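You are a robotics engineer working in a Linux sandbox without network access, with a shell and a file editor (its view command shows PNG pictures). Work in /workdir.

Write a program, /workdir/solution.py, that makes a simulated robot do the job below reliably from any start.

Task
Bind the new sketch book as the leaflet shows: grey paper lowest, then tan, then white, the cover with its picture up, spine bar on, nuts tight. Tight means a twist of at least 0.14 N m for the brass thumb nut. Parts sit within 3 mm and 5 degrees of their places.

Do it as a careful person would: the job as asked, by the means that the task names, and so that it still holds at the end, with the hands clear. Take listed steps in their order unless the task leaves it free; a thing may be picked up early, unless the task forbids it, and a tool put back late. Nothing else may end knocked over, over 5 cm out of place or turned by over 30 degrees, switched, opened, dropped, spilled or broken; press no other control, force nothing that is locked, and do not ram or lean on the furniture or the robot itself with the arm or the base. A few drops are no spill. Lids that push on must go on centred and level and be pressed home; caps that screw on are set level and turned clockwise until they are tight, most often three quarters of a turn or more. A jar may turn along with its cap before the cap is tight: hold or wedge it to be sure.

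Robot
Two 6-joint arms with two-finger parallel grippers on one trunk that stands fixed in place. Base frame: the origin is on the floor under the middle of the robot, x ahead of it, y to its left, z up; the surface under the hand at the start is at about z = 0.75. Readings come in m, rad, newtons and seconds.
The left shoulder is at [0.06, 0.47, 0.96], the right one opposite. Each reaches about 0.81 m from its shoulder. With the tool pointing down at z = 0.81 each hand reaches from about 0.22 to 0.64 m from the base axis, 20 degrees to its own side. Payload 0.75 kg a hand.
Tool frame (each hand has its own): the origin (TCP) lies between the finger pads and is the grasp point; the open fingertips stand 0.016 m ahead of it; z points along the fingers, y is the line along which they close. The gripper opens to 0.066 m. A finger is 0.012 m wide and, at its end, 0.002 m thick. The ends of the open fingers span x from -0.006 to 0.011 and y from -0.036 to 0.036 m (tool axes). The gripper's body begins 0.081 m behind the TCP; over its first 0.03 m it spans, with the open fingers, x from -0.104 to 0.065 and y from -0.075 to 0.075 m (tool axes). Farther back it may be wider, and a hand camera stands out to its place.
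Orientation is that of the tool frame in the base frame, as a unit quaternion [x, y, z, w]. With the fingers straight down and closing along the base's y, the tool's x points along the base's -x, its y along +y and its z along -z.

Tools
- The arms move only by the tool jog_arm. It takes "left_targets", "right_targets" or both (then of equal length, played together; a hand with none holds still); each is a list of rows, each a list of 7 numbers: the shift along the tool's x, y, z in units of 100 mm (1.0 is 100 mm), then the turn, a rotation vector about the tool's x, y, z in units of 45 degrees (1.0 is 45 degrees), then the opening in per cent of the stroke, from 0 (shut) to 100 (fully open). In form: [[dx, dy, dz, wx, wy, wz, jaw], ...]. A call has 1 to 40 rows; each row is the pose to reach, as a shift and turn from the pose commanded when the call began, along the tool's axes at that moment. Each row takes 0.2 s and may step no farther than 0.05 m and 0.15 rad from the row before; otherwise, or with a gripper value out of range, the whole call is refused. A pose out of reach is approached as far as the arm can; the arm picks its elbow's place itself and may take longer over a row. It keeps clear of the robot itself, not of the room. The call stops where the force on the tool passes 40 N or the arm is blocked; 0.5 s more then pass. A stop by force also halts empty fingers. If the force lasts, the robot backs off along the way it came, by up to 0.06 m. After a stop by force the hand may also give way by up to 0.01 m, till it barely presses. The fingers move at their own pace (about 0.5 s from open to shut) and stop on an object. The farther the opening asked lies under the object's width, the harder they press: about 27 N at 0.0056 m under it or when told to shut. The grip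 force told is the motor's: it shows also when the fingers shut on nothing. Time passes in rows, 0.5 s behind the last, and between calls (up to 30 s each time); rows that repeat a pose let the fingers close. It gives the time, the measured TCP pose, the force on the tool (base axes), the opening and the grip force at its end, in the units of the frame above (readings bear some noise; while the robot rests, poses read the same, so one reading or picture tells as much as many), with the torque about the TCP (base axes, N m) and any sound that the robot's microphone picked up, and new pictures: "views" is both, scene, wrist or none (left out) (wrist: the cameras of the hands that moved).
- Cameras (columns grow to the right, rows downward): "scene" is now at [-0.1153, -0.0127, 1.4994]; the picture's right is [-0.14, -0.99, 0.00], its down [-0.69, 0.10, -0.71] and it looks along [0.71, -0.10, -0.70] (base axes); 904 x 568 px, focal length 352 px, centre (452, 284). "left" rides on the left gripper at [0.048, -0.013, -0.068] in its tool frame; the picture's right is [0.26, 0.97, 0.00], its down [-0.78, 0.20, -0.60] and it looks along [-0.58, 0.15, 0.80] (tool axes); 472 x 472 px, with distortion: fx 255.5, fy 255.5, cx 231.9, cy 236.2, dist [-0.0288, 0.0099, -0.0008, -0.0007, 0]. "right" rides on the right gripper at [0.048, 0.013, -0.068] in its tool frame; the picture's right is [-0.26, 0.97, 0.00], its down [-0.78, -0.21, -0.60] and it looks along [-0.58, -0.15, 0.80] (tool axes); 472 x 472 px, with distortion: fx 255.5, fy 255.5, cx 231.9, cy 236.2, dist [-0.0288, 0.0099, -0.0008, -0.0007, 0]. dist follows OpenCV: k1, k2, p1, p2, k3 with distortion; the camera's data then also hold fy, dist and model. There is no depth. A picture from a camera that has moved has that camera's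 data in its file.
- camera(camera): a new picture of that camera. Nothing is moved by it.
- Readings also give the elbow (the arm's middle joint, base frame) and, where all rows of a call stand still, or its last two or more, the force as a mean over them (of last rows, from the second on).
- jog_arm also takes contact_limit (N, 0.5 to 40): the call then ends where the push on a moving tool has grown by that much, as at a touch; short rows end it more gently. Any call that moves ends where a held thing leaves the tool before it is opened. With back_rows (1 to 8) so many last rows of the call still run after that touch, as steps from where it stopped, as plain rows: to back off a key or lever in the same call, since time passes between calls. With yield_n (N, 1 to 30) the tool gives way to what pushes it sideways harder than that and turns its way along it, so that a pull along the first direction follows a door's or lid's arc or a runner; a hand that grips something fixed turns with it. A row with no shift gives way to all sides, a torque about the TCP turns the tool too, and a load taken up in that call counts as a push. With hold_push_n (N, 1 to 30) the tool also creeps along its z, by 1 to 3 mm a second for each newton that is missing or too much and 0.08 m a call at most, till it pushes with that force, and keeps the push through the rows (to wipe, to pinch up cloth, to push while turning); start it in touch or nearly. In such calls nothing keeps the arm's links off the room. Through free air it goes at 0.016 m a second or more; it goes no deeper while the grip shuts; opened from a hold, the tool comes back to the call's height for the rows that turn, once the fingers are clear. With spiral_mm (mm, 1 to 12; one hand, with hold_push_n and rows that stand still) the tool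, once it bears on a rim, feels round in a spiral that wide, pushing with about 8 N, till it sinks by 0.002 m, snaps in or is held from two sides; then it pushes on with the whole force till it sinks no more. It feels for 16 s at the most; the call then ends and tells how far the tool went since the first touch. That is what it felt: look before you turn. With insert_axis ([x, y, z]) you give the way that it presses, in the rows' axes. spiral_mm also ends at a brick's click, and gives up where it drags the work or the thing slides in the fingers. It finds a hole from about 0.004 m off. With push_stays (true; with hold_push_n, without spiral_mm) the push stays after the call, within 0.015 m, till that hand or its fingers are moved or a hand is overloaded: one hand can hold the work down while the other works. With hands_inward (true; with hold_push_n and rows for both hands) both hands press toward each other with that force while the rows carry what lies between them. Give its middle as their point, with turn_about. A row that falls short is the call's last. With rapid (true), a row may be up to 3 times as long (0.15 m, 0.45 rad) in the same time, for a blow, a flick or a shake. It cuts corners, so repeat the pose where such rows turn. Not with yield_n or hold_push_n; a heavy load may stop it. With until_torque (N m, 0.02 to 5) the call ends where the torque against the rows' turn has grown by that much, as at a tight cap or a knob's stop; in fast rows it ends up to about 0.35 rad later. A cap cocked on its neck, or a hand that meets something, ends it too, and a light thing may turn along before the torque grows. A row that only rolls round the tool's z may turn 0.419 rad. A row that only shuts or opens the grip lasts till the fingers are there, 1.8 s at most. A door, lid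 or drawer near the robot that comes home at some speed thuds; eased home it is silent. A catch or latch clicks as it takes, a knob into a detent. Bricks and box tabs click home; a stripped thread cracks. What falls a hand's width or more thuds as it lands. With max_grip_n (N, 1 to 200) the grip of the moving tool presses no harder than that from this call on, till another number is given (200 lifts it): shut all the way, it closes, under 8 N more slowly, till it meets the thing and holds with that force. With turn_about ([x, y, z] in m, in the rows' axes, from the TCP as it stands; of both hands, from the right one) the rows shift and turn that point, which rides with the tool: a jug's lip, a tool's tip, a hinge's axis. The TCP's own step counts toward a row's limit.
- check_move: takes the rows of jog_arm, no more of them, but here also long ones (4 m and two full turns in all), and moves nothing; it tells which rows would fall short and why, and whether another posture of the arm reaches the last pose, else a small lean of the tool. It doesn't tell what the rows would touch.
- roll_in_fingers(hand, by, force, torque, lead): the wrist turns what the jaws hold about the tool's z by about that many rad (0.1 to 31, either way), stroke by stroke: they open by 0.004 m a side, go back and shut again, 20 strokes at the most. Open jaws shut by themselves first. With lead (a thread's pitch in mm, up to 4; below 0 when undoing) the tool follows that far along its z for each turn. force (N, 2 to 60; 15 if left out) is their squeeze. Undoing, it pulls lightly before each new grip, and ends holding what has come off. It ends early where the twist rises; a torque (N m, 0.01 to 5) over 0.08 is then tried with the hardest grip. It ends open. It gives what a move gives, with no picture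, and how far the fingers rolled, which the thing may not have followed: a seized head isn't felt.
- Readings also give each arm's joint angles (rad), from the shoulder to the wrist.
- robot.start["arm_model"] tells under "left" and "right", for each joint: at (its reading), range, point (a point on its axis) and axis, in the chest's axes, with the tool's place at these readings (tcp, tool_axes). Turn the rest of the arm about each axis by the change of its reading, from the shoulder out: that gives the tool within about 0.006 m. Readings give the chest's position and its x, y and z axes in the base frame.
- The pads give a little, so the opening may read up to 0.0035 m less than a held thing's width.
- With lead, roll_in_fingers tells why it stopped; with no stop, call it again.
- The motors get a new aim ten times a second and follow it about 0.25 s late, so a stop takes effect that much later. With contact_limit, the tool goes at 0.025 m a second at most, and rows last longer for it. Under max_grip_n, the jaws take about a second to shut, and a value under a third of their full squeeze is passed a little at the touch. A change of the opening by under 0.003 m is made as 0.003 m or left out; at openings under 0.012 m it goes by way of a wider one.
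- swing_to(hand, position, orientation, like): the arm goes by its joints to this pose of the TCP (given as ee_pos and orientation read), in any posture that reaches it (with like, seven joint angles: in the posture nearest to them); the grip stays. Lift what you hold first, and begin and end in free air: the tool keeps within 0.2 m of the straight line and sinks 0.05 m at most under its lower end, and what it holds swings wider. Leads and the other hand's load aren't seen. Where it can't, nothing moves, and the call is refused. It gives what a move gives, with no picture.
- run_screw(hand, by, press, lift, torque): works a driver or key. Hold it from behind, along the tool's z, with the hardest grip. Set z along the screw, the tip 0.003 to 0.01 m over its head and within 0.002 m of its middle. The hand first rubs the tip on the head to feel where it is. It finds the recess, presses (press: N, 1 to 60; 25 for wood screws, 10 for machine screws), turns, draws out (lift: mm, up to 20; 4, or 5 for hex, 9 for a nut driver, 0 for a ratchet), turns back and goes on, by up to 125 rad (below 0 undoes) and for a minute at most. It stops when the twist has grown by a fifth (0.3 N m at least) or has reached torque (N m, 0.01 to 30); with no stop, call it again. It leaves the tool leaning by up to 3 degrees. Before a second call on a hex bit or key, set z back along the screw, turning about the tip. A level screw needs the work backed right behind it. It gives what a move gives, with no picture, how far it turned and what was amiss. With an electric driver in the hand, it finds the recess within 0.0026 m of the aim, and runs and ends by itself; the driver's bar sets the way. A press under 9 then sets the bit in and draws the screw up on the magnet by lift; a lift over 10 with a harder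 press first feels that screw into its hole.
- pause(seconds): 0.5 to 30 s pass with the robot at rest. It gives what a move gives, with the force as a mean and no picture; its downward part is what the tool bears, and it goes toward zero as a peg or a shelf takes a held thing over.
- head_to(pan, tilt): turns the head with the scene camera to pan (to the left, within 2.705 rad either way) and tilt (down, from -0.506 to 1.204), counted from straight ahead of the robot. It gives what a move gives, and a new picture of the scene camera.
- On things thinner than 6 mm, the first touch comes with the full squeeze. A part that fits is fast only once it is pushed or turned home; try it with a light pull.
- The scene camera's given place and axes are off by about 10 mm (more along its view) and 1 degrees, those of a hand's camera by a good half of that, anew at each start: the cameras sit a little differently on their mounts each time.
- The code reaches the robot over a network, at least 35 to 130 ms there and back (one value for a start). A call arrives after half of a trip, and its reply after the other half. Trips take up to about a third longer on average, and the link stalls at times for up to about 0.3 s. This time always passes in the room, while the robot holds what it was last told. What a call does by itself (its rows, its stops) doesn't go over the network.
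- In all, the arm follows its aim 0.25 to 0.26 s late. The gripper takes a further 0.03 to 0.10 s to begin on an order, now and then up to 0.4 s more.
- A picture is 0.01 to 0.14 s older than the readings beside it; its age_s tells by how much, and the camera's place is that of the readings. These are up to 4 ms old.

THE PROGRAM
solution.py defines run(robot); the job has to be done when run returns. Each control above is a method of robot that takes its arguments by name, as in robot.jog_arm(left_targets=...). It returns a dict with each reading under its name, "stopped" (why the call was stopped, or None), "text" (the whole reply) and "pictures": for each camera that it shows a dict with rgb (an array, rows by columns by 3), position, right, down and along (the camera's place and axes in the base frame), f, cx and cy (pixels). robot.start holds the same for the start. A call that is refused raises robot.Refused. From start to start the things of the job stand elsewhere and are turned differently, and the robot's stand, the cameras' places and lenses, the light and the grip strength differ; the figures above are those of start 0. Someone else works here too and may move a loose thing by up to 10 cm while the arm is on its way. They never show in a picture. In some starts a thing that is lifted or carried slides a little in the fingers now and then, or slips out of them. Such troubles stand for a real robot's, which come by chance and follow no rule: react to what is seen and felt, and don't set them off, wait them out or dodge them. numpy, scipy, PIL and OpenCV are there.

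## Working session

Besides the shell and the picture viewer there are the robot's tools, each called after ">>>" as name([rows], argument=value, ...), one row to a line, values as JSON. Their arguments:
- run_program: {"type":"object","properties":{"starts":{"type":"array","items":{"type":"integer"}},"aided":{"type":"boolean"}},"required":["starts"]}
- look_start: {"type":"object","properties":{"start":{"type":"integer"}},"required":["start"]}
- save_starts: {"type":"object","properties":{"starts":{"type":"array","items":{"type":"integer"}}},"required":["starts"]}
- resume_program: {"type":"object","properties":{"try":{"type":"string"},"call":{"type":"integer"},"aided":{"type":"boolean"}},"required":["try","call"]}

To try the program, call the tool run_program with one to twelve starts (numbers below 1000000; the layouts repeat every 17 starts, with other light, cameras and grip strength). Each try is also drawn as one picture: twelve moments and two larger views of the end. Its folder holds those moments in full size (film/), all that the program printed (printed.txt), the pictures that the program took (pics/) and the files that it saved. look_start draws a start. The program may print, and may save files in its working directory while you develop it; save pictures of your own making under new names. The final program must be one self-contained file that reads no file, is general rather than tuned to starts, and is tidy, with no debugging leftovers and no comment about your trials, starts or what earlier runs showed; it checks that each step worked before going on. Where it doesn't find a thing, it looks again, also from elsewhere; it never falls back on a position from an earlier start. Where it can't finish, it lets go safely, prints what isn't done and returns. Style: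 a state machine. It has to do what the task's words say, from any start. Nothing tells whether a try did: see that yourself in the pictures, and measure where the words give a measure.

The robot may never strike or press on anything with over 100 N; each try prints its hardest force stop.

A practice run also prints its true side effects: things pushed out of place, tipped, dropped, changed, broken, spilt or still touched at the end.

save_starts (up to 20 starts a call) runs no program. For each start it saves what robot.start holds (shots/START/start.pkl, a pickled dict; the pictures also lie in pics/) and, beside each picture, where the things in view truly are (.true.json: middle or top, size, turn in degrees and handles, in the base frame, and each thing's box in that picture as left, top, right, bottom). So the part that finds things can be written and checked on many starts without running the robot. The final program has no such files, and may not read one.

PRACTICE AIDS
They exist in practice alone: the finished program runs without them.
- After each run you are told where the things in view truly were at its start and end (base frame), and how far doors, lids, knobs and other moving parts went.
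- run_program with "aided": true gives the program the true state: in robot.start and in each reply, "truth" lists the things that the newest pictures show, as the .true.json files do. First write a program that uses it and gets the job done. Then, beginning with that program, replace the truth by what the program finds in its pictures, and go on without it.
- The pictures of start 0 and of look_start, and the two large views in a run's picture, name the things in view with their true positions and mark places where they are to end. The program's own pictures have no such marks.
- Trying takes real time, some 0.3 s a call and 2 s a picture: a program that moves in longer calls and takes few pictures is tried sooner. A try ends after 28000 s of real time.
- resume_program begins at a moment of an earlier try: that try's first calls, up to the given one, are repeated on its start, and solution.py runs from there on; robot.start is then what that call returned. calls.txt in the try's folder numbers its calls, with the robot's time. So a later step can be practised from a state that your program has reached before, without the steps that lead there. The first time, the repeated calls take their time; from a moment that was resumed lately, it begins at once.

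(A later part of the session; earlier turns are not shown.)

```bash
cd /workdir; cat src/h_job.py | sed -n 660,961p
```

```text
            hand.move(self.loose @ hold @ shifted(z=-back), step=0.012)
        hand.settle(self.loose @ hold, 0.0013, 5)
        hand.grip(0)
        say('width', hand.width)
        if not hand.holds(NUT_WIDTH):
            raise Trouble("the nut isn't between the fingers")
        self.sight_nut()
        self.held = inv(self.loose) @ hand.tool
        say('in hand', tw(inv(hold) @ self.held), (inv(self.held)[:3, 3] * 1000).round(1), 'pitch', round(lean(hand.tool @ DOWN)))
        del self.spots[0]
        return self.carry_nut if lean(self.loose) < 10 and abs(hold[2, 1]) < 0.1 else self.right_nut

    def rake_nut(self):
        """Rakes a nut out of a corner where it can't be grasped, with the shut fingertips behind it."""
        middle = self.loose[:3, 3]
        ring = np.array([rot(Z * degrees * DEG) @ X for degrees in range(0, 360, 10)])

        def blocked(way):
            swept = np.vstack([middle + s * way + r * ring
                               for s, r in ((0.25, 0.009), (0.5, 0.011), (0.75, 0.015), (1, 0.02))])
            return np.mean(ground(self.obstacles(middle), swept[:, :2]) > middle[2])

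        ways = sorted(0.06 * ring, key=lambda way: 2 * blocked(way) + self.left.stretch(pose(middle + way) @ DOWN))
        if any(self.nudge(middle - 0.35 * way - 0.002 * Z, [way], middle) for way in ways[:6]):
            raise Trouble("a nut had to be raked out of a corner")
        raise Trouble("the hand has no room to take a nut")

    def right_nut(self):
        """Sets the nut down in the open, as nearly upright as the wrist can turn it."""
        hand, options = self.left, []
        for (x, y), turn, pitch in itertools.product(CLEARINGS, range(-150, 151, 30), range(-40, 39, 2)):
            spot = np.array([x, y, 0])
            T = pose(spot) @ turned(Z, hand.outwards(spot) + turn) @ turned(Y, pitch) @ DOWN @ shifted(z=-0.012)
            nut = T @ inv(self.held)
            lowest = min(solid.at(nut).lowest() for solid in NUT)
            crowded = any(norm(p[:2] - spot[:2]) < 0.06 for p in self.spots)
            cost = lean(nut) + 0.03 * abs(turn) + 2 * CLEARINGS.index((x, y)) + 100 * crowded
            options.append((cost, shifted(z=max(0.0005 - lowest, 0.005)) @ T))
        T = self.choose(options, NUT_OPENING)
        if T is None:
            raise Trouble("the hand has no room to set a nut down")
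        self.travel(shifted(z=0.025) @ T)
        self.bearings(hand, 1000, placed(hand.tool @ inv(self.held), NUT))
        if not hand.holds(NUT_WIDTH):
            raise Trouble("the nut has left the fingers")
        hand.move(shifted(z=0.005) @ T, step=0.01)
        hand.settle(T, 0.0015, 5)
        self.spots.insert(0, (hand.tool @ inv(self.held))[:3, 3])
        say('set down', tw(hand.tool @ inv(self.held)), 'lean', lean(hand.tool @ inv(self.held)))
        hand.grip(NUT_OPENING)
        self.held = None
        hand.withdraw(hand.tool @ shifted(z=-0.03), step=0.012)
        return self.study_nut

    def carry_nut(self):
        """Brings the nut near the farthest free post that it can reach, to where the camera sees all the posts."""
        hand = self.left
        hold = turned(Z, -heading(self.held @ DOWN)) @ self.held
        for x, turn in itertools.product(sorted(self.free_posts, reverse=True), (0, 150)):
            above = self.on_post(x, ON_TIP_Z + HOVER)
            outwards = hand.outwards(above[:3, 3])
            way = turned(Z, outwards + turn - heading(self.book))
            T = above @ way @ hold
            if hand.stretch(T) < REACH + 0.004 and hand.solve(T) is not None:
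                self.post, self.held = x, way @ hold
                self.travel(pose(rot(Z * outwards * DEG) @ [-0.025, 0, 0.025]) @ T)
                return self.seat_nut
        return self.right_nut

    def watch_held_nut(self):
        """A picture and the held nut's pose in it. It may have slid in the fingers."""
        hand = self.left
        if not hand.holds(NUT_WIDTH):
            raise Trouble("the nut has left the fingers")
        view = self.bearings(hand, 400, placed(hand.tool @ inv(self.held), NUT))
        guess = hand.tool @ inv(self.held)
        fit = find(view, NUT, self.scenery(), guess, spread([0.0015, 0.0015, 0.001], 0), 300, 3)
        say('   slid', tw(inv(guess) @ fit.place), round(fit.share, 2))
        if fit.share < 0.55:
            sigma = adjoint(self.held) @ spread([0.003, 0.0005, 0.003], [2, 12, 0])
            wide = find(view, NUT, self.scenery(), guess, sigma, 3000, 3)
            say('   slid wide', tw(inv(guess) @ wide.place), round(wide.share, 2))
            fit = wide if wide.share > fit.share + 0.15 else fit
        if fit.share < 0.3:
            raise Trouble("the nut isn't seen in the fingers")
        self.held = inv(fit.place) @ hand.tool
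        return view, fit.place

    def steer_nut(self, height, follow=False):
        """Moves the held nut to a height over its seat on the post's tip. Returns its miss and the line of sight."""
        self.left.move(self.on_post(self.post, ON_TIP_Z + height) @ self.held, step=0.008)
        view, nut = self.watch_held_nut()
        if follow:
            self.follow_book(view, placed(nut, NUT))
        miss, sight = (nut - self.on_post(self.post, ON_TIP_Z))[:3, 3], unit((nut - view.pose)[:3, 3])
        say('nut-post', (miss * 1000).round(1), 'aim', height * 1000, self.link.now['left_wrist_force'], 'across %.1f along %.1f' % (norm(np.cross(miss, sight)) * 1000, miss @ sight * 1000))
        return miss, sight

    def press_nut(self, within):
        """Presses the nut onto its post. A picture tells its miss best across the line of sight."""
        for press in range(3):
            miss, sight = self.steer_nut(-0.002, follow=press > 0)
            if math.hypot(norm(np.cross(miss, sight)), miss @ sight / 2) < within + 0.0001 * press:
                return True
            if norm(miss[:2]) > (0.004 if miss[2] < 0.003 else 0.0015):
                break
        return False

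    def nut_has_caught(self):
        """Lifts the nut a little. If the book comes along, the nut is on its thread, and both are set down again."""
        hand, pressed, tip = self.left, self.left.tool, shifted(self.post, POST_Y, ON_TIP_Z)
        hand.settle(shifted(z=0.008) @ pressed, 0.002)
        nut = hand.tool @ inv(self.held)
        fit = find(hand.look(), self.surface(), BOARD + SURROUNDINGS + placed(nut, NUT),
                   shifted(z=0.004) @ self.book, adjoint(tip) @ spread([0.0015, 0.0015, 0.004], 1.5), 3000)
        rise, gap = (fit.place @ tip)[2, 3] - ON_TIP_Z, norm((nut - fit.place @ tip)[:3, 3])
        say('pull', tw(inv(self.book @ tip) @ fit.place @ tip), round(fit.share, 2), 'rise %.1f gap %.1f hand %.1f' % (rise * 1000, gap * 1000, (hand.tool - pressed)[2, 3] * 1000))
        caught = fit.share > 0.4 and rise > 0.003 and gap < 0.004
        if caught:
            hand.lower(pressed, 0.001)
        return caught

    def seat_nut(self):
        """Steers the nut over the tip of its post and presses it on."""
        view, nut = self.watch_held_nut()
        self.find_posts(view, placed(nut, NUT))
        self.left.move(self.on_post(self.post, ON_TIP_Z + HOVER) @ self.held, step=0.015)
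        leeways = [0.0016, 0.0018, 0.002, 0.002]
        for _ in range(12):
            miss, _ = self.steer_nut(0.008)
            if norm(miss[:2]) > (0.004 if miss[2] < 0.003 else 0.0015):
                continue
            if self.press_nut(leeways.pop(0)) or self.nut_has_caught():
                self.heights[self.post], self.held = ON_TIP_Z, None
                self.leave_nut()
                return self.turn_nut
            if not leeways:
                break
        raise Trouble("the nut doesn't go onto its post")

    # ---- states: screwing a nut down

    def leave_nut(self):
        self.left.grip(STROKE_OPENING, 2)
        self.left.withdraw(self.left.tool @ shifted(z=self.left.tool[2, 3] - 0.086), step=0.012)

    def watch_screwed_nut(self):
        """Measures where the book lies. Returns the pose of the nut on its post."""
        height = self.heights[self.post]
        nut = placed(self.on_post(self.post, height), NUT)
        view = self.bearings(self.left, 400, nut, trust_book=False)
        self.find_book(view, nut, play=0)
        seen = nut_on_post(view, self.scenery(), self.on_post(self.post, height), 0.0015, 0.3)
        if seen is None:
            raise Trouble("the nut isn't seen on its post")
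        sight = seen[:3, 3] - view.pose[:3, 3]
        say('nut on post', ((seen[:3, 3] + sight * (height - seen[2, 3]) / sight[2]) * 1000).round(1), 0)
        return pose(sight * (height - seen[2, 3]) / sight[2]) @ seen

    def grip_nut(self, roll, squeeze, inside):
        """Turns the open hand back to a roll and takes the nut again, so far inside the pads.

        Until it is surely on the thread, the nut is pressed onto its post.
        """
        hand, height = self.left, self.heights[self.post]
        fresh = height > ON_TIP_Z - THREAD_PITCH
        T = self.over_nut(self.on_post(self.post, height), 0.070)
        if lean(inv(T) @ hand.tool) > 2 or norm((T - hand.tool)[:3, 3]) > 0.01:
            hand.swing(T)
        hand.roll(roll - hand.angles[5])
        T = self.over_nut(self.watch_screwed_nut(), max(GRIP_Z, height - 0.003))
        hand.lower(shifted(y=0.0007) @ T @ turned(Z, heading(inv(T) @ hand.tool)) @ shifted(-inside),
                   0.0011 if fresh else 0.0015)
        report(self, 'low')
        hand.opening = NUT_WIDTH - squeeze
        hand.lean_down(*STAY, rows=2)
        if not hand.holds(NUT_WIDTH, 0.002):
            raise Trouble("the nut on the post isn't between the fingers")
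        if fresh:
            hand.lean_down(*PRESS)
        elif self.book[1, 3] < -BOOK_PLAY:
            hand.move(shifted(y=-self.book[1, 3]) @ hand.tool, step=0.005)
            hand.lean_down(*STAY)
            self.book[1, 3] = 0
        report(self, 'shut')

    def turn_nut(self):
        """One long stroke with a light grip. The last one ends short of where the nut bears on the bar."""
        hand = self.left
        left_over = (self.heights[self.post] - SEATED_Z) / THREAD_PITCH * 2 * math.pi
        if left_over < HARD_STROKE / 3:
            return self.tighten_nut
        stroke = min(LONG_STROKE, left_over)
        self.grip_nut(-stroke / 2, 0.003, 0.001)
        start = hand.angles[5]  # dev
        hand.roll(stroke, 0.3)
        self.heights[self.post] -= stroke / (2 * math.pi) * THREAD_PITCH
        report(self, 'turned %.2f firm 0 height %.1f' % (hand.angles[5] - start, self.heights[self.post] * 1000))
        self.leave_nut()
        return self.turn_nut

    def tighten_nut(self):
        """Turns the nut on in small steps with the hardest grip, until the twist is full or the stroke is over.

        A hand that leans also works against the post, which adds to the reading.
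        """
        hand, twists = self.left, [0]
        self.grip_nut(-HARD_STROKE / 2, 0.0073, 0.003)
        self.strokes[self.post] += 1
        excess = 0.002 * lean(hand.tool @ DOWN)
        full, tight = FULL_TWIST + 2 * excess, max(TIGHT_TWIST, 0.22 - 0.01 * self.strokes[self.post]) + excess
        while (hand.holds(NUT_WIDTH, 0.002) and twists[-1] < full and hand.angles[5] < HARD_STROKE / 2
               and len(twists) < 30):
            hand.roll(np.clip((full + 0.03 - twists[-1]) / 2, 0.04, 0.1))
            twists.append(hand.twist)
        report(self, 'turned %.2f firm %d height %.1f' % (hand.angles[5] + 0.9, max(twists) > tight, self.heights[self.post] * 1000))
        say('   twists', np.round(twists, 2).tolist())
        self.leave_nut()
        self.firm[self.post] += int(max(twists) > tight)
        return self.check_posts

    def check_posts(self):
        """Looks from the side which posts bear a nut and how far down it is, and picks what to do next.

        Once all nuts are on, each is tightened again, since its neighbours may have relieved it.
        """
        hand, self.post = self.left, None
        self.travel(self.book @ shifted(y=0.008 * self.change) @ SIDE_VIEW, STROKE)
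        view = self.bearings(hand, 1500)
        self.find_book(view)
        reckoned, self.heights = self.heights, {}
        for x in POST_X:
            nut = nut_on_post(view, self.scenery(), self.on_post(x, (SEATED_Z + ON_TIP_Z) / 2), 0.0007, 0.45)
            if nut is not None and nut[2, 3] > reckoned.get(x, 0) + 0.0009 + 0.0001 * self.strokes[x]:
                self.heights[x], self.firm[x] = nut[2, 3], 0
            elif nut is not None or self.firm[x]:
                self.heights[x] = reckoned[x]
        say('on posts', self.heights, dict(self.firm), dict(self.strokes))
        due = [x for x in self.heights if self.firm[x] < (1 if self.free_posts else 2)]
        if not due and not self.free_posts and self.book[1, 3] < -BOOK_PLAY and self.firm[0] < 4:
            due = [0]
        if not due:
            return self.find_nuts if self.free_posts else self.finish
        self.post = min(due, key=lambda x: (self.firm[x], -x))
        if self.strokes[self.post] >= MOST_STROKES:
            return self.give_up
        self.travel(self.over_nut(self.on_post(self.post, self.heights[self.post]), 0.070), STROKE_OPENING)
        return self.turn_nut

    # ---- states: the end, and mishaps

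    def finish(self):
        self.travel(ASIDE, STROKE)
        print("The sketch book is bound.")

    def recover(self):
        """Goes on after a trouble, by what the hand holds and whether the hands still know where the board is."""
        if not self.surveyed:
            return self.find_board
        hand, part = self.carrier, self.part
        hand.doubt_board(0.002)
        if self.held is not None and hand.holds(part.size[1 if part is BAR else 2] if part else NUT_WIDTH):
            if part is None and norm((hand.tool @ inv(self.held)
                                      - self.on_post(self.post or 0, ON_TIP_Z))[:3, 3]) > 0.004:
                return self.right_nut
            if part and part.name in self.rack:
                return self.lift_plate
            if part:
                hand.withdraw(shifted(z=0.05) @ hand.tool, step=0.01)
                return self.carry_bar if part is BAR else self.raise_plate
        if self.held is not None or (hand.opening < STROKE and hand.tool[2, 3] < 0.2):
            self.let_go(hand)
        return self.find_board if max(self.left.lost, self.right.lost) > 2 else self.take_up

    def let_go(self, hand):
        """Opens the hand where it is and draws it back."""
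        self.held = None
        hand.grip(max(hand.opening, min(STROKE, hand.width + 0.012)))
        hand.withdraw(hand.tool @ shifted(z=-0.05), step=0.015)

    def give_up(self):
        """Lowers what is held onto what lies under it, lets go and tells what isn't done."""
        hand = self.carrier
        try:
            if self.held is not None:
                solids = placed(hand.tool @ inv(self.held), [self.part.solid] if self.part else NUT)
                points = np.vstack([solid.outline(-Z)[0] for solid in solids]
                                   + [apply(hand.tool, hand_skin(hand.width))])
                gap = (points[:, 2] - np.maximum(ground(self.scenery(), points[:, :2]), TABLE_Z)).min()
                hand.move(shifted(z=min(0, 0.001 - gap)) @ hand.tool, step=0.01)
            if self.surveyed:
                self.let_go(hand)
                hand.withdraw(shifted(z=0.08) @ hand.tool)
        except Trouble as trouble:
            print(f"give_up: {trouble}")
        missing = [f"the {part.name} isn't on" for part in PARTS[len(self.stack) - 1:]]
        print("Not done: "
              + ", ".join(missing + [f"{sum(not self.firm[x] for x in POST_X)} of the nuts aren't tight."]))


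def run(robot):
    Job(robot).run()
```

```bash
cd /workdir; cat src/g_bench.py src/f_search.py
```

```text
# ------------------------------------------------------------------ the work

SEATED_Z, ON_TIP_Z = 0.0596, 0.0643    # of a nut's middle: about to bear on the bar, and just set on its post


class Bench:
    """What is known of the work: where things are, and how far the book has got."""

    def __init__(self):
        self.book = np.eye(4)      # the back cover's pose
        self.rack = {part.name: part.in_rack(y) for part, y in zip(PLATES, SLOTS_Y)}    # the plates that stand there
        self.stack = [BACK_COVER]  # the book's parts so far, lowest first, in the book's frame
        self.spots = []            # where loose nuts were last seen
        self.heights = {}          # posts that bear a nut: x -> the nut's height
        self.firm = Counter()      # post -> strokes in which its nut has taken the full twist
        self.post = None           # the post that is being worked on

    @property
    def part(self):
        """The flat part that comes next; None when all are on."""
        return (*PARTS, None)[len(self.stack) - 1]

    @property
    def stack_z(self):
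        return BACK_Z + sum(part.size[2] for part in PARTS[:len(self.stack) - 1])

    @property
    def free_posts(self):
        return [x for x in POST_X if x not in self.heights]

    def on_post(self, x, height):
        return self.book @ shifted(x, POST_Y, height)

    # ---- solids in the book's frame

    def tips(self):
        return posts(max(self.stack_z, TIP_Z - 0.012), TIP_Z - 0.0005, self.free_posts)

    def picture(self):
        """The cover's picture, once the cover lies on the book."""
        return [PICTURE.at(cover.place @ inv(COVER.solid.place)) for cover in self.stack[len(PLATES):len(PLATES) + 1]]

    def nuts(self):
        """The nuts on the posts that aren't being worked on."""
        return [solid.at(shifted(x, POST_Y, z)) for x, z in self.heights.items() if x != self.post for solid in NUT]

    def surface(self):
        """What shows of the book from above and can't swivel on the posts unseen."""
        return self.stack[-1:] + self.tips() + (self.picture() if self.part else self.nuts())

    # ---- solids in the board's frame

    def rack_solids(self, but=None):
        return [part.solid.at(self.rack[part.name]) for part in PLATES if part.name in self.rack and part is not but]

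    def movable(self, but=None):
        book = self.stack + self.picture() + posts(BACK_Z, TIP_Z - 0.001) + self.nuts()
        return placed(self.book, book) + self.rack_solids(but)

    def scenery(self, but=None):
        return BOARD + SURROUNDINGS + self.movable(but)

    def obstacles(self, but=None):
        """The scenery with the loose nuts, but for the one at a place."""
        others = [p for p in self.spots if but is None or norm(p[:2] - but[:2]) > 0.015]
        return self.scenery() + [Solid(pose(p), (0.022, 0.022, 0.022), BRASS, True) for p in others]

    def off_ground(self, T, width, gap=0.002):
        """The tool's pose T, raised as far as the fingertips need to stay off what is under them."""
        tips = apply(T, np.vstack([finger.corners[:2] for w in (width, min(width, 0.02)) for finger in Finger.pair(w)]))
        return shifted(z=max(0, (ground(self.scenery(), tips[:, :2]) + gap - tips[:, 2]).max())) @ T

    def hidden(self, spot, eye):
        """The share of a nut at a spot that the scenery hides from an eye."""
        rays = spot + 0.009 * np.array([X, -X, Y, -Y]) - 0.002 * Z - eye
        return np.mean(cast(placed(pose(-eye), self.scenery()), rays, Z)[0] < 1)

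    # ---- measuring; `extra` are further solids in the picture

    def bearings(self, hand, samples=600, extra=(), landmarks=(), trust_book=True):
        """A picture from a hand, which also corrects the hand's idea of where it is."""
        view, book = hand.look(), placed(self.book, self.surface()) if trust_book else []
        hand.learn_place(view, BOARD + book + list(landmarks), SURROUNDINGS + self.movable() + list(extra), samples)
        say('   not placed') if hand.lost else None
        return view

    def loose_nuts(self, view):
        """Where a picture shows nuts that aren't on the posts."""
        return [p for p in spot_nuts(view, self.scenery())
                if all(norm(p[:2] - self.on_post(x, 0)[:2, 3]) > (0.011 if x in self.heights else 0.005)
                       for x in POST_X)]

    def fit_book(self, view, model, others, searches, play, spacing):
        """The best fit of some of the book's solids in ever wider searches. But for play, it slides along y only."""
        others, fits = BOARD + SURROUNDINGS + self.rack_solids() + others, []
        for doubt, samples in searches:
            sigma = adjoint(shifted(0, POST_Y)) @ spread([0.001 * play, doubt, 0], [0, 0, 0.5 * play])
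            fits.append(find(view, model, others, self.book, sigma, samples, spacing))
            if fits[-1].share > 0.6:
                break
        return max(fits, key=lambda fit: fit.merit)

    def find_book(self, view, extra=(), play=1.0):
        """Measures the book's pose by its top and its posts."""
        others = placed(self.book, self.stack[:-1]) + list(extra)
        fit = self.fit_book(view, self.surface(), others, ((0.002, 600), (0.015, 3000)), play, 5)
        if fit.share > 0.3:
            self.book = fit.place
        say('book', tw(self.book), round(fit.share, 2))

    def follow_book(self, view, extra):
        """Corrects the book's pose where a hand may have dragged it a little."""
        fit = self.fit_book(view, self.surface(), placed(self.book, self.stack[:-1]) + extra, ((0.0015, 300),), 0, 4)
        say('follow', tw(inv(self.book) @ fit.place), round(fit.share, 2), fit.count)
        if fit.share > 0.65:
            self.book = fit.place

    def find_posts(self, view, extra=()):
        """Measures the book's pose by the tips of its posts."""
        others = placed(self.book, self.stack) + list(extra)
        fit = self.fit_book(view, self.tips(), others, ((0.001, 300), (0.005, 2000)), 0.75, 3)
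        if fit.share > 0.4:
            self.book = fit.place
        say('posts', tw(self.book), round(fit.share, 2))


# ------------------------------------------------------------------ searching

def brassiness(rgb):
    """About 0.25 for brass and under 0.1 for wood, whatever the brightness."""
    return (rgb[..., 1] - rgb[..., 2]) / (rgb.sum(-1) + 15)


def matt_colours(view, pixels):
    """Red, green and blue at a grid of pixels, with the lamp's white reflections on brass painted over."""
    rgb = view.rgb.astype(np.float32)
    brass = brassiness(rgb) > 0.15
    brightest = cv2.blur(rgb, (5, 5)).max((0, 1))
    _, labels, boxes, _ = cv2.connectedComponentsWithStats(
        (rgb > brightest * [0.92, 0.85, 0.2]).all(2).astype(np.uint8))
    for k in np.flatnonzero((boxes[:, 4] > 20) & (boxes[:, 4] < 6000)):
        glare = labels == k
        if brass[cv2.dilate(glare.astype(np.uint8), np.ones((7, 7))) > glare].mean() > 0.15:
            rgb[glare] = BRASS
    return cv2.remap(cv2.GaussianBlur(rgb, (0, 0), 1), pixels.astype(np.float32), None, cv2.INTER_LINEAR)


class Plan:
    """The work area as a picture shows it, redrawn from above at some height over whatever lies there."""
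    CELL = 0.003
    PLACES = np.stack(np.meshgrid(np.arange(-0.21, 0.30, CELL), np.arange(-0.15, 0.52, CELL), indexing="ij"), -1)

    def __init__(self, view, scenery, height):
        z = np.maximum(ground([solid for solid in scenery if solid is not LEAFLET], self.PLACES), TABLE_Z)
        self.points = np.dstack([self.PLACES, z.reshape(self.PLACES.shape[:2]) + height])
        seen = apply(inv(view.pose), self.points)
        pixels = view.project(seen)
        self.shown = view.shows(pixels) & (seen[..., 2] > 0.02)
        depth, behind, _ = cast(placed(inv(view.pose), scenery), seen[self.shown], Z)
        rgb = matt_colours(view, pixels)
        wood = rgb[self.shown][(behind == WOOD).all(1)]
        self.shown[self.shown] = depth > 1
        self.rgb = rgb * (WOOD / np.median(wood, 0) if len(wood) > 100 else 1)

    def tint(self, weights, low, high):
        """From 0 to 1 as a mix of red, green and blue grows from low to high, whatever the brightness."""
        return np.clip((self.rgb @ weights / (self.rgb.sum(2) + 15) - low) / (high - low), 0, 1) * self.shown

    def match(self, likeness, length, width, degrees=0):
        """How well a patch of this size, with nothing alike around it, fits at each cell."""
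        reach = np.arange(-30, 31) * self.CELL
        local = np.stack(np.meshgrid(reach, reach, indexing="ij"), -1) @ turned(Z, degrees)[:2, :2]
        beyond = (np.abs(local) - [length / 2, width / 2]).max(2)
        inside, around = beyond < 0, (beyond > 0.006) & (beyond < 0.015)
        return cv2.filter2D(likeness, -1, inside / inside.sum() - around / around.sum(), borderType=cv2.BORDER_CONSTANT)


def spot_nuts(view, scenery):
    """Where a picture shows brass things of a nut's size."""
    plan = Plan(view, scenery, 0.007)
    brass = plan.tint([0, 1, -1], 0.11, 0.19)
    count, labels = cv2.connectedComponents((plan.match(brass, 0.016, 0.016) > 0.55).astype(np.uint8))
    spots = [plan.points[labels == k].mean(0) for k in range(1, count)]
    return [np.average(plan.points, (0, 1),
                       (brass * (norm(plan.PLACES - p[:2], axis=2) < 0.018))[..., None].repeat(3, 2))
            for p in spots]


def spot_bar(view, scenery):
    """The bar's pose as a picture shows it, or None."""
    plan = Plan(view, scenery, 0.008)
    on_jig = np.abs(plan.points[..., 2] - 0.0375) < 0.0125
    walnut = plan.tint([1, -1, 0], 0.055, 0.09) * (plan.rgb.sum(2) < 0.8 * sum(WOOD)) * ~on_jig
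    ways = range(-90, 90, 6)
    scores = np.array([plan.match(walnut, *BAR.size[:2], degrees) for degrees in ways])
    way, *cell = np.unravel_index(scores.argmax(), scores.shape)
    if scores.max() < 0.4:
        return None
    guess = shifted(*plan.PLACES[tuple(cell)]) @ turned(Z, ways[way])
    under = ground(scenery, apply(guess, np.outer(np.linspace(-0.06, 0.06, 25), X))[:, :2]).max()
    fit = find(view, [BAR.solid], scenery, shifted(z=under) @ guess, spread([0.008, 0.005, 0.002], [1, 2, 3]), 2000)
    return fit.place if fit.share > 0.5 else None


def spot_plate(views, scenery, part, guess):
    """A fallen plate's pose, but for which face is which, if two pictures agree on it. `guess` is for its middle."""
    blank, found = Solid(np.eye(4), part.size, part.colour), []
    for (view, other), way in itertools.product(itertools.permutations(views), range(0, 180, 45)):
        sigma = adjoint(turned(Z, -way)) @ spread([0.03, 0.035, 0.012], [10, 12, 15])
        fit = find(view, [blank], scenery, guess @ turned(Z, way), sigma, 20000)
        check = find(other, [blank], scenery, fit.place, spread(0.002, 1), 300)
        apart = [norm((fit.place - solid.place)[:3, 3]) for solid in scenery]
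        if norm((fit.place - check.place)[:3, 3]) < 0.006 and min(apart) > 0.012:
            found.append((min(fit.merit, check.merit), max(fit, check, key=lambda fit: fit.count).place))
    merit, middle = max(found, key=lambda pair: pair[0], default=(0, None))
    say('fallen', sorted(round(m, 2) for m, _ in found))
    if merit < 0.7:
        return None
    ends = [middle @ turned(Z, degrees) @ inv(part.solid.place) for degrees in (0, 180)]
    if abs(middle[2, 1]) > 0.95:        # it has slid straight down, and stands as it did in the rack
        return min(ends, key=lambda T: T[2, 3])
    return max(ends, key=lambda T: sum(find(view, [part.solid], scenery, T, spread(0.001, 0.5), 0).count
                                       for view in views))


def find_nut(view, scenery, guess, doubt=0.002, degrees=0, samples=0):
    """Fits a nut that may have shifted and turned on what it lies on."""
    sigma = adjoint(pose(R=guess[:3, :3].T)) @ spread([doubt, doubt, 0.0007], [0, 0, degrees])
    return find(view, NUT, scenery, guess, sigma, samples, 3)


def shows_hole(view, T):
    """Whether the underside of a nut at T is dark in its middle."""
    a = np.arange(0, 2 * math.pi, 0.5)
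    middle, ring = (view.colours(view.project(apply(inv(view.pose) @ T,
                                                    np.c_[r * np.cos(a), r * np.sin(a), 0 * a - 0.006])))
                    for r in (0.001, 0.005))
    return np.median(middle[:, 0]) < 0.6 * np.percentile(ring[:, 0], 30)


def resting_nut(sights, scenery):
    """A nut's pose from two sights of it, each a picture and a spot; None where they disagree."""
    eyes = np.array([view.pose[:3, 3] for view, _ in sights])
    rays = unit(np.array([spot for _, spot in sights]) - eyes)
    nearest = eyes + np.linalg.lstsq((rays * [[1], [-1]]).T, eyes[1] - eyes[0], rcond=None)[0][:, None] * rays
    middle = nearest.mean(0)
    floors = ground(scenery, middle[:2] + 0.004 * np.array([[0, 0], [1, 0], [-1, 0], [0, 1], [0, -1]]))
    floor = floors[np.abs(middle[2] - 0.008 - floors).argmin()]
    if norm(nearest[0] - nearest[1]) > 0.005 or abs(middle[2] - 0.008 - floor) > 0.012:
        return None
    options = []
    for tilt, height in NUT_RESTS.items():
        starts = eyes + rays * (floor + height - eyes[:, 2:]) / rays[:, 2:]
        for way in range(0, 360, 30) if tilt % 180 else [0]:
            fits = [find_nut(view, scenery, shifted(*p) @ turned(Z, way) @ turned(Y, tilt),
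                             0.002, 10 * bool(tilt % 180))
                    for (view, _), p in zip(sights, starts)]
            merit = np.mean([fit.merit for fit in fits]) + 0.03 * (tilt == 0)
            if tilt == 180:
                merit += 0.8 * np.mean([shows_hole(view, fit.place) for (view, _), fit in zip(sights, fits)]) - 0.3
            options.append((merit, pose(np.mean([fit.place[:3, 3] for fit in fits], 0),
                                        upright(sum(fit.place[:3, :3] for fit in fits)))))
    merit, T = max(options, key=lambda option: option[0])
    say('rest', {t: round(max(m for m, U in options if abs(lean(U) - t) < 3), 2) for t in NUT_RESTS}, (T[:3, 3] * 1000).round(1), T[:3, 2].round(2), 'tri', (middle * 1000).round(1))
    return T if merit > 0.45 else None


def read_rack(view, scenery):
    """Which plate stands in which slot, by the colours of their near edges: name -> pose. None if that isn't plain."""
    colours = []
    for y in SLOTS_Y:
        fit, part = max(((find(view, [part.solid], scenery, part.in_rack(y), RACK_PLAY, 300), part) for part in PLATES),
                        key=lambda pair: pair[0].merit)
        edge = np.linspace([-part.size[0] / 2, -0.16, part.size[2] / 2],
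                           [-part.size[0] / 2, -0.04, part.size[2] / 2], 30)
        pixels = view.project(apply(inv(view.pose) @ fit.place, edge))
        if fit.share < 0.3 or view.shows(pixels).sum() < 5:
            return None
        colours.append(np.median(view.colours(pixels)[view.shows(pixels)], 0))
        say('slot', part.name, round(fit.share, 2), colours[-1].round(), view.shows(pixels).sum())
    brightness, _, yellow = np.array(colours).T
    tan = np.argmax(yellow / (brightness + 30))
    cover, grey, white = (slot for slot in np.argsort(brightness) if slot != tan)
    if brightness[white] < 1.15 * brightness[grey] or brightness[grey] < 1.3 * brightness[cover]:
        return None
    return {part.name: part.in_rack(SLOTS_Y[slot]) for part, slot in zip(PLATES, (grey, tan, white, cover))}


def shows_colour(view, scenery, colour, rather_than):
    """Whether the top of the book is more like one colour than like another, next to the posts."""
    plan = Plan(view, scenery, 0.001)
    beside = plan.shown & (np.abs(plan.PLACES - [0, POST_Y - 0.02]) < [0.05, 0.012]).all(2)
    if not beside.any():
        return False
    seen = np.median(plan.rgb[beside], 0)
    say('colour', seen.round(), [round(norm(OPPONENT @ np.log(seen / c)), 2) for c in (colour, rather_than)])
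    return norm(OPPONENT @ np.log(seen / colour)) < norm(OPPONENT @ np.log(seen / rather_than))


def shows_picture(view, cover):
    """Whether the cover at a pose has its light picture on the side that is seen."""
    grid = np.stack(np.meshgrid(np.linspace(-0.025, 0.025, 7),
                                np.linspace(-0.004, 0.004, 3), [0.003]), -1).reshape(-1, 3)
    picture, margin = (np.median(view.colours(view.project(apply(inv(view.pose) @ cover @ shifted(y=y), grid)))[:, 0])
                       for y in (-0.06, -0.025))
    say('picture', picture, margin)
    return picture > 1.5 * margin


def picture_side(views, cover):
    """The cover's pose, turned over where the pictures show that it lies the other way round."""
    facing = [cover if (inv(cover) @ view.pose)[2, 3] > 0 else cover @ COVER.flipped for view in views]
    return next((T for view, T in zip(views, facing) if shows_picture(view, T)), facing[-1] @ COVER.flipped)


def shows_brass(view, T):
    """Whether a picture has the colour of brass where a nut at T would be."""
    a = np.arange(0, 2 * math.pi, 0.3)
    top = apply(inv(view.pose) @ T, np.c_[0.007 * np.cos(a), 0.007 * np.sin(a), 0 * a + 0.006])
    return np.median(brassiness(matt_colours(view, view.project(top[None])))) > 0.12


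def nut_on_post(view, scenery, guess, doubt, least):
    """The pose of an upright nut near a guess; None if less than a share of it shows there."""
    fit = find(view, NUT, scenery, guess, spread([doubt, doubt, 0.002], 0), 600, 3)
    say('  post', tw(inv(guess) @ fit.place), round(fit.share, 2), shows_brass(view, fit.place))
    near = norm((fit.place - guess)[:2, 3]) < 0.006
    return fit.place if fit.share > least and near and shows_brass(view, fit.place) else None
```

```bash
cd /workdir; cat src/e_hand.py
```

```text
# ------------------------------------------------------------------ the arms

UPPER_ARM, FOREARM, WRIST = np.array([0.05955, 0, 0.3]), 0.3, 0.1998
LOW = np.array([-3.0, -1.78, 0.06, -3.0, -1.80, -3.0])
HIGH = np.array([3.0, 1.20, 3.05, 3.0, 2.15, 3.0])
ADAPTATION = np.array([0.3, 0.5, 0.5, 0.2, 0.2, 0.2])
REACH = 0.588      # from the shoulder to the wrist, short of the stretched arm
STROKE = 0.066
FELL_SHORT = "out of reach"      # in the robot's reply
DOWN = turned(Y, 180)
WRIST_DOWN = np.array([0, 0, 1.5, 0, 1.5, 0])            # the posture for work from above
WRIST_LEVEL = np.array([0.7, 0, 2.0, 0, 0, 0])          # with the tool in the arm's plane
WRIST_UP = np.array([0.8, 0, 2.5, 1.0, -0.6, -0.6])      # the right arm's posture with a plate
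BODY = [block((-0.3, 0.15), (-0.2, 0.2), (0, 1.7), DARK), block((-0.3, 0.13), (-0.56, 0.56), (0.8, 1.06), DARK)]


class Trouble(Exception):
    """A step didn't work."""


def forward(q):
    """The tool's pose from the shoulder."""
    upper = rot(Z * q[0]) @ rot(Y * q[1])
    fore = upper @ rot(Y * q[2])
    R = fore @ rot(Z * q[3]) @ rot(Y * q[4]) @ rot(Z * q[5])
    return pose(upper @ UPPER_ARM + fore[:, 2] * FOREARM + R[:, 2] * WRIST, R)


def backward(T, near):
    """The joint angles for a pose from the shoulder, elbow up, or None."""
    w = T[:3, 3] - T[:3, 2] * WRIST
    upper, kink = norm(UPPER_ARM), math.atan2(UPPER_ARM[0], UPPER_ARM[2])
    cosine = (w @ w - upper ** 2 - FOREARM ** 2) / (2 * upper * FOREARM)
    if abs(cosine) > 0.995:
        return None
    bend = math.acos(cosine)
    waist = math.atan2(w[1], w[0])
    lift = (math.atan2(norm(w[:2]), w[2]) - kink
            - math.atan2(FOREARM * math.sin(bend), upper + FOREARM * cosine))
    M = (rot(Z * waist) @ rot(Y * (lift + bend + kink))).T @ T[:3, :3]
    both = [np.array([waist, lift, bend + kink, math.atan2(s * M[1, 2], s * M[0, 2]),
                      s * math.acos(np.clip(M[2, 2], -1, 1)), math.atan2(s * M[2, 1], -s * M[2, 0])])
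            for s in (1, -1)]
    return min(both, key=lambda q: np.abs(q - near)[:5].sum())


def loads(q):
    """Lever arms of the arm's weight at the shoulder, the elbow and the wrist."""
    wrist = forward(q)[:2, 2] @ [math.cos(q[0]), math.sin(q[0])]
    elbow = 0.3 * math.sin(q[1] + q[2]) + 0.06 * wrist
    return np.array([0.474 * math.sin(q[1] + 0.196) + elbow, elbow, wrist])


def dead_band(q):
    """By how much a resting joint's command exceeds its reading: the middle and half the width."""
    shoulder, elbow, _ = loads(q)
    return (np.array([0, -0.037 * shoulder - 0.003, -0.017 * elbow, 0, 0, 0]),
            np.array([0.0025, 0.005 + 0.024 * abs(shoulder), 0.003 + 0.008 * abs(elbow), 0.002, 0.003, 0.003]))


def between(A, B, step, turn):
    """Poses along the straight way from A to B, without A."""
    twist = to_twist(inv(A) @ B)
    n = max(1, math.ceil(max(norm(twist[:3]) / step, norm(twist[3:]) / turn)))
    return [A @ from_twist(twist * k / n) for k in range(1, n + 1)]


class Link:
    """The robot with its newest readings."""

    def __init__(self, robot):
        self.robot, self.now = robot, dict(robot.start)

    def call(self, name, **arguments):
        try:
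            reply = getattr(self.robot, name)(**arguments)
        except self.robot.Refused as refusal:
            raise Trouble(f"{name} was refused: {refusal}")
        self.now.update(reply)
        return reply

    def view(self, camera):
        return View(self.call("camera", camera=camera)["pictures"][camera])


class Hand:
    """One arm. It is moved in the board's frame and learns its own errors from its camera.

    The errors are a Kalman filter's state: the joints' offsets, their sag, the
    board's place and the camera's seat.
    """
    JOINTS, SAG, BOARD, SEAT = slice(0, 6), slice(6, 9), slice(9, 15), slice(15, 21)

    def __init__(self, link, side):
        self.link, self.side = link, side
        s = 1 if side == "left" else -1
        self.signs = np.array([-s, 1, 1, -s, 1, -s])
        self.shoulder = shifted(0.06, 0.47 * s, 0.96)
        along, right = np.array([-0.5764, 0.153 * s, 0.8027]), np.array([0.2562 * s, 0.9666, 0])
        self.seat = pose((0.0476, -0.0127 * s, -0.068), upright(np.c_[right, np.cross(along, right), along]))
        self.opening = self.width       # what the fingers are told with every move
        self.forget_command()
        self.start_afresh()

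    def start_afresh(self):
        self.board, self.errors = np.eye(4), np.zeros(21)
        self.lost = 0                   # pictures in a row in which it hasn't found the board
        self.doubt = np.diag(np.r_[np.array([0.5, 0.7, 0.7, 1.2, 1.2, 3.5, 0.5, 0.5, 0.3]) * DEG,
                                   0.015, 0.015, 0.003, np.array([0.15, 0.15, 1.2]) * DEG,
                                   0.004, 0.004, 0.006, np.full(3, 0.35 * DEG)] ** 2)

    # ---- where it is

    @property
    def angles(self):
        return np.array(self.link.now[self.side + "_joint angles"])[[0, 1, 3, 4, 5, 6]] * self.signs

    @property
    def width(self):
        return self.link.now[self.side + "_grip_width"]

    @property
    def jaw(self):
        return float(np.clip(self.opening / STROKE * 100, 0, 100))

    def holds(self, width, within=0.003):
        return (self.link.now[self.side + "_finger_force"] > 3
                and abs(self.width + 0.0007 - width) < min(within, width * 0.6))

    @property
    def twist(self):
        """The torque with which the tool turns something clockwise."""
        return -self.tool[:3, 2] @ self.link.now[self.side + "_torque"]

    def bent(self, q, errors):
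        return errors[self.JOINTS] + np.insert(errors[self.SAG] * loads(q), [0, 2, 3], 0)

    def root(self, errors):
        return inv(self.board @ from_twist(errors[self.BOARD])) @ self.shoulder

    def tool_at(self, q, errors):
        return self.root(errors) @ forward(q + self.bent(q, errors))

    @property
    def tool(self):
        return self.tool_at(self.angles, self.errors)

    @property
    def mount(self):
        return self.seat @ from_twist(self.errors[self.SEAT])

    @property
    def camera(self):
        return self.tool @ self.mount

    def solve(self, T, near=WRIST_DOWN, roll=None):
        """The readings at which the tool truly has the pose T (but for its roll, if given), or None."""
        q = backward(inv(self.root(self.errors)) @ T, near)
        if q is None:
            return None
        q = q - self.bent(q, self.errors)
        q[5] = (q[5] + math.pi) % (2 * math.pi) - math.pi if roll is None else roll
        return q if (q > LOW).all() and (q < HIGH).all() else None

    def stretch(self, T):
        """How far the wrist is from the shoulder with the tool at T."""
        return norm(T[:3, 3] - T[:3, 2] * WRIST - self.root(self.errors)[:3, 3])

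    def within_reach(self, T):
        """The pose T, leaning back towards the shoulder as far as the arm needs."""
        axis = unit(np.cross(T[:3, 3] - self.root(self.errors)[:3, 3], Z))
        leaning = (pose(T[:3, 3], rot(axis * degrees * DEG) @ T[:3, :3]) for degrees in range(45))
        return next((U for U in leaning if self.stretch(U) < REACH), T)

    def outwards(self, place):
        """The heading from the shoulder to a place, in degrees."""
        x, y = place[:2] - self.root(self.errors)[:2, 3]
        return math.atan2(y, x) / DEG

    def fits(self, T, obstacles, width, near=WRIST_DOWN):
        """Whether the arm reaches T in about this posture, and the hand has room there."""
        q = self.solve(T, near)
        if self.stretch(T) > REACH or q is None or np.minimum(q - LOW, HIGH - q)[3:].min() < 0.3:
            return False
        points = apply(T, hand_skin(width))
        return all(solid.distance(points).min() > 0.0015 for solid in obstacles)

    # ---- what it sees

    def look(self):
        view = self.link.view(self.side)
        view.pose = self.camera
        for finger in placed(inv(self.mount), Finger.pair(self.width)):
            corners = finger.corners[:, :2] / np.maximum(finger.corners[:, 2:], 0.004) * view.focal + view.centre
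            tip = corners[:2].mean(0)
            outline = np.vstack([corners, tip + 4 * (corners[[2, 5]] - tip)])
            cv2.fillConvexPoly(view.mask, cv2.convexHull(outline.astype(np.int32)), 1)
        view.mask = cv2.dilate(view.mask, np.ones((9, 9), np.uint8))
        return view

    def _slopes(self, predict):
        T = predict(self.errors)
        return T, np.array([to_twist(inv(T) @ predict(self.errors + 1e-5 * e)) / 1e-5 for e in np.eye(21)]).T

    def _learn(self, view, model, others, predict, samples, least):
        """Locates a model whose pose in the camera's frame depends on the errors, and updates these."""
        guess, J = self._slopes(predict)
        noise = spread(0.0003, 0.05) ** 2
        fit = locate(view, model, others, guess, np.linalg.cholesky(2 * J @ self.doubt @ J.T + 5 * noise), samples)
        if fit.share < least or fit.count < 40:
            return None
        before, information = self.errors.copy(), fit.information @ inv(np.eye(6) + noise @ fit.information)
        for _ in range(2):
            T, J = self._slopes(predict)
            doubt = inv(inv(self.doubt) + J.T @ information @ J)
            miss = to_twist(inv(T) @ fit.place) + J @ (self.errors - before)
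            self.errors = before + doubt @ J.T @ information @ miss
        self.doubt = doubt
        return fit

    def learn_seat(self, view, scenery):
        """Finds the camera's seat from the fingers' edges."""
        mask, view.mask = view.mask, np.zeros_like(view.mask)
        fit = self._learn(view, Finger.pair(self.width), placed(inv(view.pose), scenery),
                          lambda errors: inv(self.seat @ from_twist(errors[self.SEAT])), 3000, 0.6)
        view.mask = mask
        return fit is not None

    def learn_place(self, view, model, scenery, samples=600):
        """Finds the hand's true pose from a picture of things whose place on the board is known."""
        q, camera, doubt = self.angles, view.pose, self.doubt.copy()

        def predict(errors):
            return inv(self.tool_at(q, errors) @ self.seat @ from_twist(errors[self.SEAT])) @ camera

        for samples, least in ((samples, 0.4), (4000, 0.55)):
            fit = self._learn(view, placed(inv(camera), model), placed(inv(camera), scenery), predict, samples, least)
            if fit:
                view.pose, self.lost = camera @ inv(fit.place), 0
                return
            self.doubt_board(0.01)
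        self.doubt = doubt
        self.lost += 1

    def doubt_board(self, shift):
        """Allows for the loose board having been pushed."""
        self.doubt[self.BOARD, self.BOARD] += np.diag([shift, shift, 0, 0, 0, 2 * shift]) ** 2

    # ---- how it moves

    def row(self, q):
        """A joint command as a row, which counts from the last command."""
        twist = to_twist(inv(forward(self.command)) @ forward(q))
        return [*map(float, twist * np.repeat([10, 4 / math.pi], 3)), self.jaw]

    def allowed(self, poses):
        """Whether the robot would come down to all these poses. It keeps the arm well clear of its own body."""
        path = [self.solve(T, self.angles) for T in poses]
        if any(q is None for q in path):
            return False
        rows = [self.row(q + sum(dead_band(q))) for q in path]
        return "every row is in reach" in self.link.call("check_move", **{self.side + "_targets": rows})["text"]

    def play(self, commands):
        """Sends joint commands as rows. Returns why the move was stopped or fell short, or None."""
        path = [self.command]
        for q in commands:
            for n in itertools.count(1):
                leg = np.linspace(path[-1], q, n + 1)
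                steps = np.array([to_twist(inv(forward(a)) @ forward(b)) for a, b in zip(leg, leg[1:])])
                if max(norm(steps[:, :3], axis=1).max() / 0.045, norm(steps[:, 3:], axis=1).max() / 0.135,
                       np.abs(leg[1] - leg[0]).max() / 0.2) <= 1:
                    break
            path += list(leg[1:])
        amiss = None
        for first in range(1, len(path), 40):
            chunk = path[first:first + 40]
            reply = self.link.call("jog_arm", **{self.side + "_targets": [self.row(q) for q in chunk]})
            self.doubt[self.JOINTS, self.JOINTS] += np.diag(
                np.minimum(np.abs(chunk[-1] - self.command), 0.1) * 0.02) ** 2
            self.command = chunk[-1]
            if reply["stopped"] or FELL_SHORT in reply["text"]:
                self.forget_command()
                amiss = reply["stopped"] or FELL_SHORT
            if reply["stopped"]:
                break
        return amiss

    def forget_command(self):
        """Reckons the robot's command anew from the readings, after the robot has changed it by itself."""
        self.command = self.angles + dead_band(self.angles)[0]
        self.long_moves = 0
        self.slack = np.zeros((2, 6))      # what each joint needs beyond its dead band, going down and going up

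    def drive(self, path):
        """Goes through joint angles, with each command set beyond the joint's friction."""
        travel = np.ptp([self.angles, *path], axis=0)
        self.slack *= np.exp(-travel / 0.3)
        commands, last, lead, way = [], self.angles, self.command - self.angles, np.zeros(6, int)
        for q in path:
            moves = np.abs(q - last) > 0.0014
            way = np.where(moves, np.sign(q - last), way).astype(int)
            middle, half = dead_band(q)
            lead = np.where(way == 0, lead, middle + way * half + np.where(way > 0, *self.slack[::-1]))
            last = np.where(moves, q, last)
            commands.append(last + lead)
        amiss = self.play(commands)
        if amiss:
            return amiss
        short = (last - self.angles) * (way != 0)
        if np.abs(short).max() > 0.1:
            self.forget_command()
        elif travel.max() > 0.15:
            self.long_moves += 1
            drift = short * max(0.15, 1 / (self.long_moves + 0.3))
            self.command, short = self.command - drift, short - drift
        self.slack = np.clip(self.slack + short * np.where([way < 0, way > 0], ADAPTATION, 0.2), -0.015, 0.015)
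        return None

    def plan(self, poses, step, whole=True):
        path = [self.angles]
        for here, goal in zip([self.tool, *poses], poses):
            for T in between(here, goal, step, step * 3.3):
                q = self.solve(T, path[-1])
                if q is None and whole:
                    raise Trouble(f"the {self.side} hand can't reach {np.round(T[:3, 3], 3)}")
                path += [] if q is None else [q]
        return path[1:]

    def swing(self, T):
        """Moves the tool straight to T, while the last joint takes the way that its range leaves."""
        here, path, end = self.tool, [self.angles], self.solve(T)
        if end is None:
            raise Trouble(f"the {self.side} hand can't reach {np.round(T[:3, 3], 3)}")
        bend = unit(np.cross(here[:3, 2], T[:3, 2])) * math.acos(np.clip(here[:3, 2] @ T[:3, 2], -1, 1))
        way = T[:3, 3] - here[:3, 3]
        n = math.ceil(max(norm(way) / 0.035, (norm(bend) + abs(end[5] - path[0][5])) / 0.12, 1))
        for s in np.arange(1, n + 1) / n:
            U = pose(here[:3, 3] + s * way, rot(s * bend) @ here[:3, :3])
            q = self.solve(U, WRIST_DOWN, (1 - s) * path[0][5] + s * end[5])
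            path += [] if q is None else [q]
        self.go(path[1:])

    def route(self, goal, obstacles, load=None):
        """Goes to other joint angles by a way that has room. `load`: points of what it holds, in the tool's frame."""
        def room(q):
            T = self.tool_at(q, self.errors)
            own = clearance(obstacles, apply(T, hand_skin(self.width)[::7]))
            return own if load is None else min(own, clearance(obstacles + body, apply(T, load)))

        if goal is None:
            raise Trouble(f"the {self.side} arm has no posture for where it is to go")
        body, rng = placed(inv(self.board), BODY), np.random.default_rng(0)
        least = min(0.04, 0.8 * room(self.angles), 0.8 * room(goal))
        for scatter in np.linspace(0, 1, 400):
            via = np.clip((self.angles + goal) / 2 + scatter * rng.normal(size=6) * [0.4, 0.5, 0.6, 1, 1, 1], LOW, HIGH)
            path = np.vstack([np.linspace(self.angles, via, 13)[1:], np.linspace(via, goal, 13)[1:]])
            if all(room(q) > least for q in path):
                say('route', self.angles.round(1), via.round(1), goal.round(1), 'room %.0f scatter %.2f' % (least * 1000, scatter))
                self.go(path if scatter else [goal])
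                break
        if np.abs(self.angles - goal).max() > 0.3:
            raise Trouble(f"the {self.side} arm finds no way into its next posture")

    def slide(self, T):
        """Moves the tool to T with its y across the arm's plane, so that the wrist can pass its straight position."""
        root, path = self.root(self.errors), []
        for U in between(self.tool, T, 0.008, 0.05):
            across = unit(np.cross(root[:3, 2], (U - root)[:3, 3]))
            side = unit(np.cross(across, U[:3, 2]))
            path.append(self.solve(pose(U[:3, 3], np.c_[side, across, np.cross(side, across)]), WRIST_LEVEL))
        if any(q is None for q in path):
            raise Trouble(f"the {self.side} hand can't reach {np.round(T[:3, 3], 3)}")
        self.go(path)

    def go(self, path):
        amiss = self.drive(path)
        if amiss not in (None, FELL_SHORT):
            raise Trouble(f"the {self.side} arm was stopped: {amiss}")

    def move(self, *poses, step=0.035):
        """Moves the tool along straight lines through poses."""
        self.go(self.plan(poses, step))

    def withdraw(self, *poses, step=0.02):
        """As move, but only as far as the arm reaches."""
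        self.go(self.plan(poses, step, whole=False))

    def settle(self, T, within=0.001, tries=3):
        """Corrects the pose until the tool is at T."""
        for _ in range(tries):
            miss = to_twist(inv(self.tool) @ T)
            if norm(miss[:3]) < within and norm(miss[3:]) < 8 * within:
                return
            self.move(T, step=0.01)

    def lower(self, T, within, tries=4):
        """Comes down to T and corrects the pose sideways, but never upwards."""
        for _ in range(tries):
            self.move(shifted(z=np.clip(self.tool[2, 3] - T[2, 3], -0.002, 0)) @ T, step=0.008)
            miss = (self.tool - T)[:3, 3]
            if norm(miss[:2]) < within and -0.004 < miss[2] < 0.002:
                return

    def lean_down(self, shoulder, elbow, rows=1):
        """Sets two resting joints' commands, in halves of their dead bands, so that the hand doesn't creep upwards."""
        command, (middle, half) = self.command.copy(), dead_band(self.angles)
        command[1:3] = (self.angles + middle)[1:3] + half[1:3] * [shoulder, elbow]
        self.play([command] * rows)

    def roll(self, angle, step=0.4):
        """Turns the last joint alone."""
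        n = math.ceil(abs(angle) / step)
        rows = [[0, 0, 0, 0, 0, float(angle * k / n * 4 / math.pi), self.jaw] for k in range(1, n + 1)]
        self.command = self.command + [0, 0, 0, 0, 0, angle]
        if self.link.call("jog_arm", **{self.side + "_targets": rows})["stopped"]:
            self.forget_command()

    def grip(self, opening, rows=3):
        self.opening = opening
        self.play([self.command] * rows)
```

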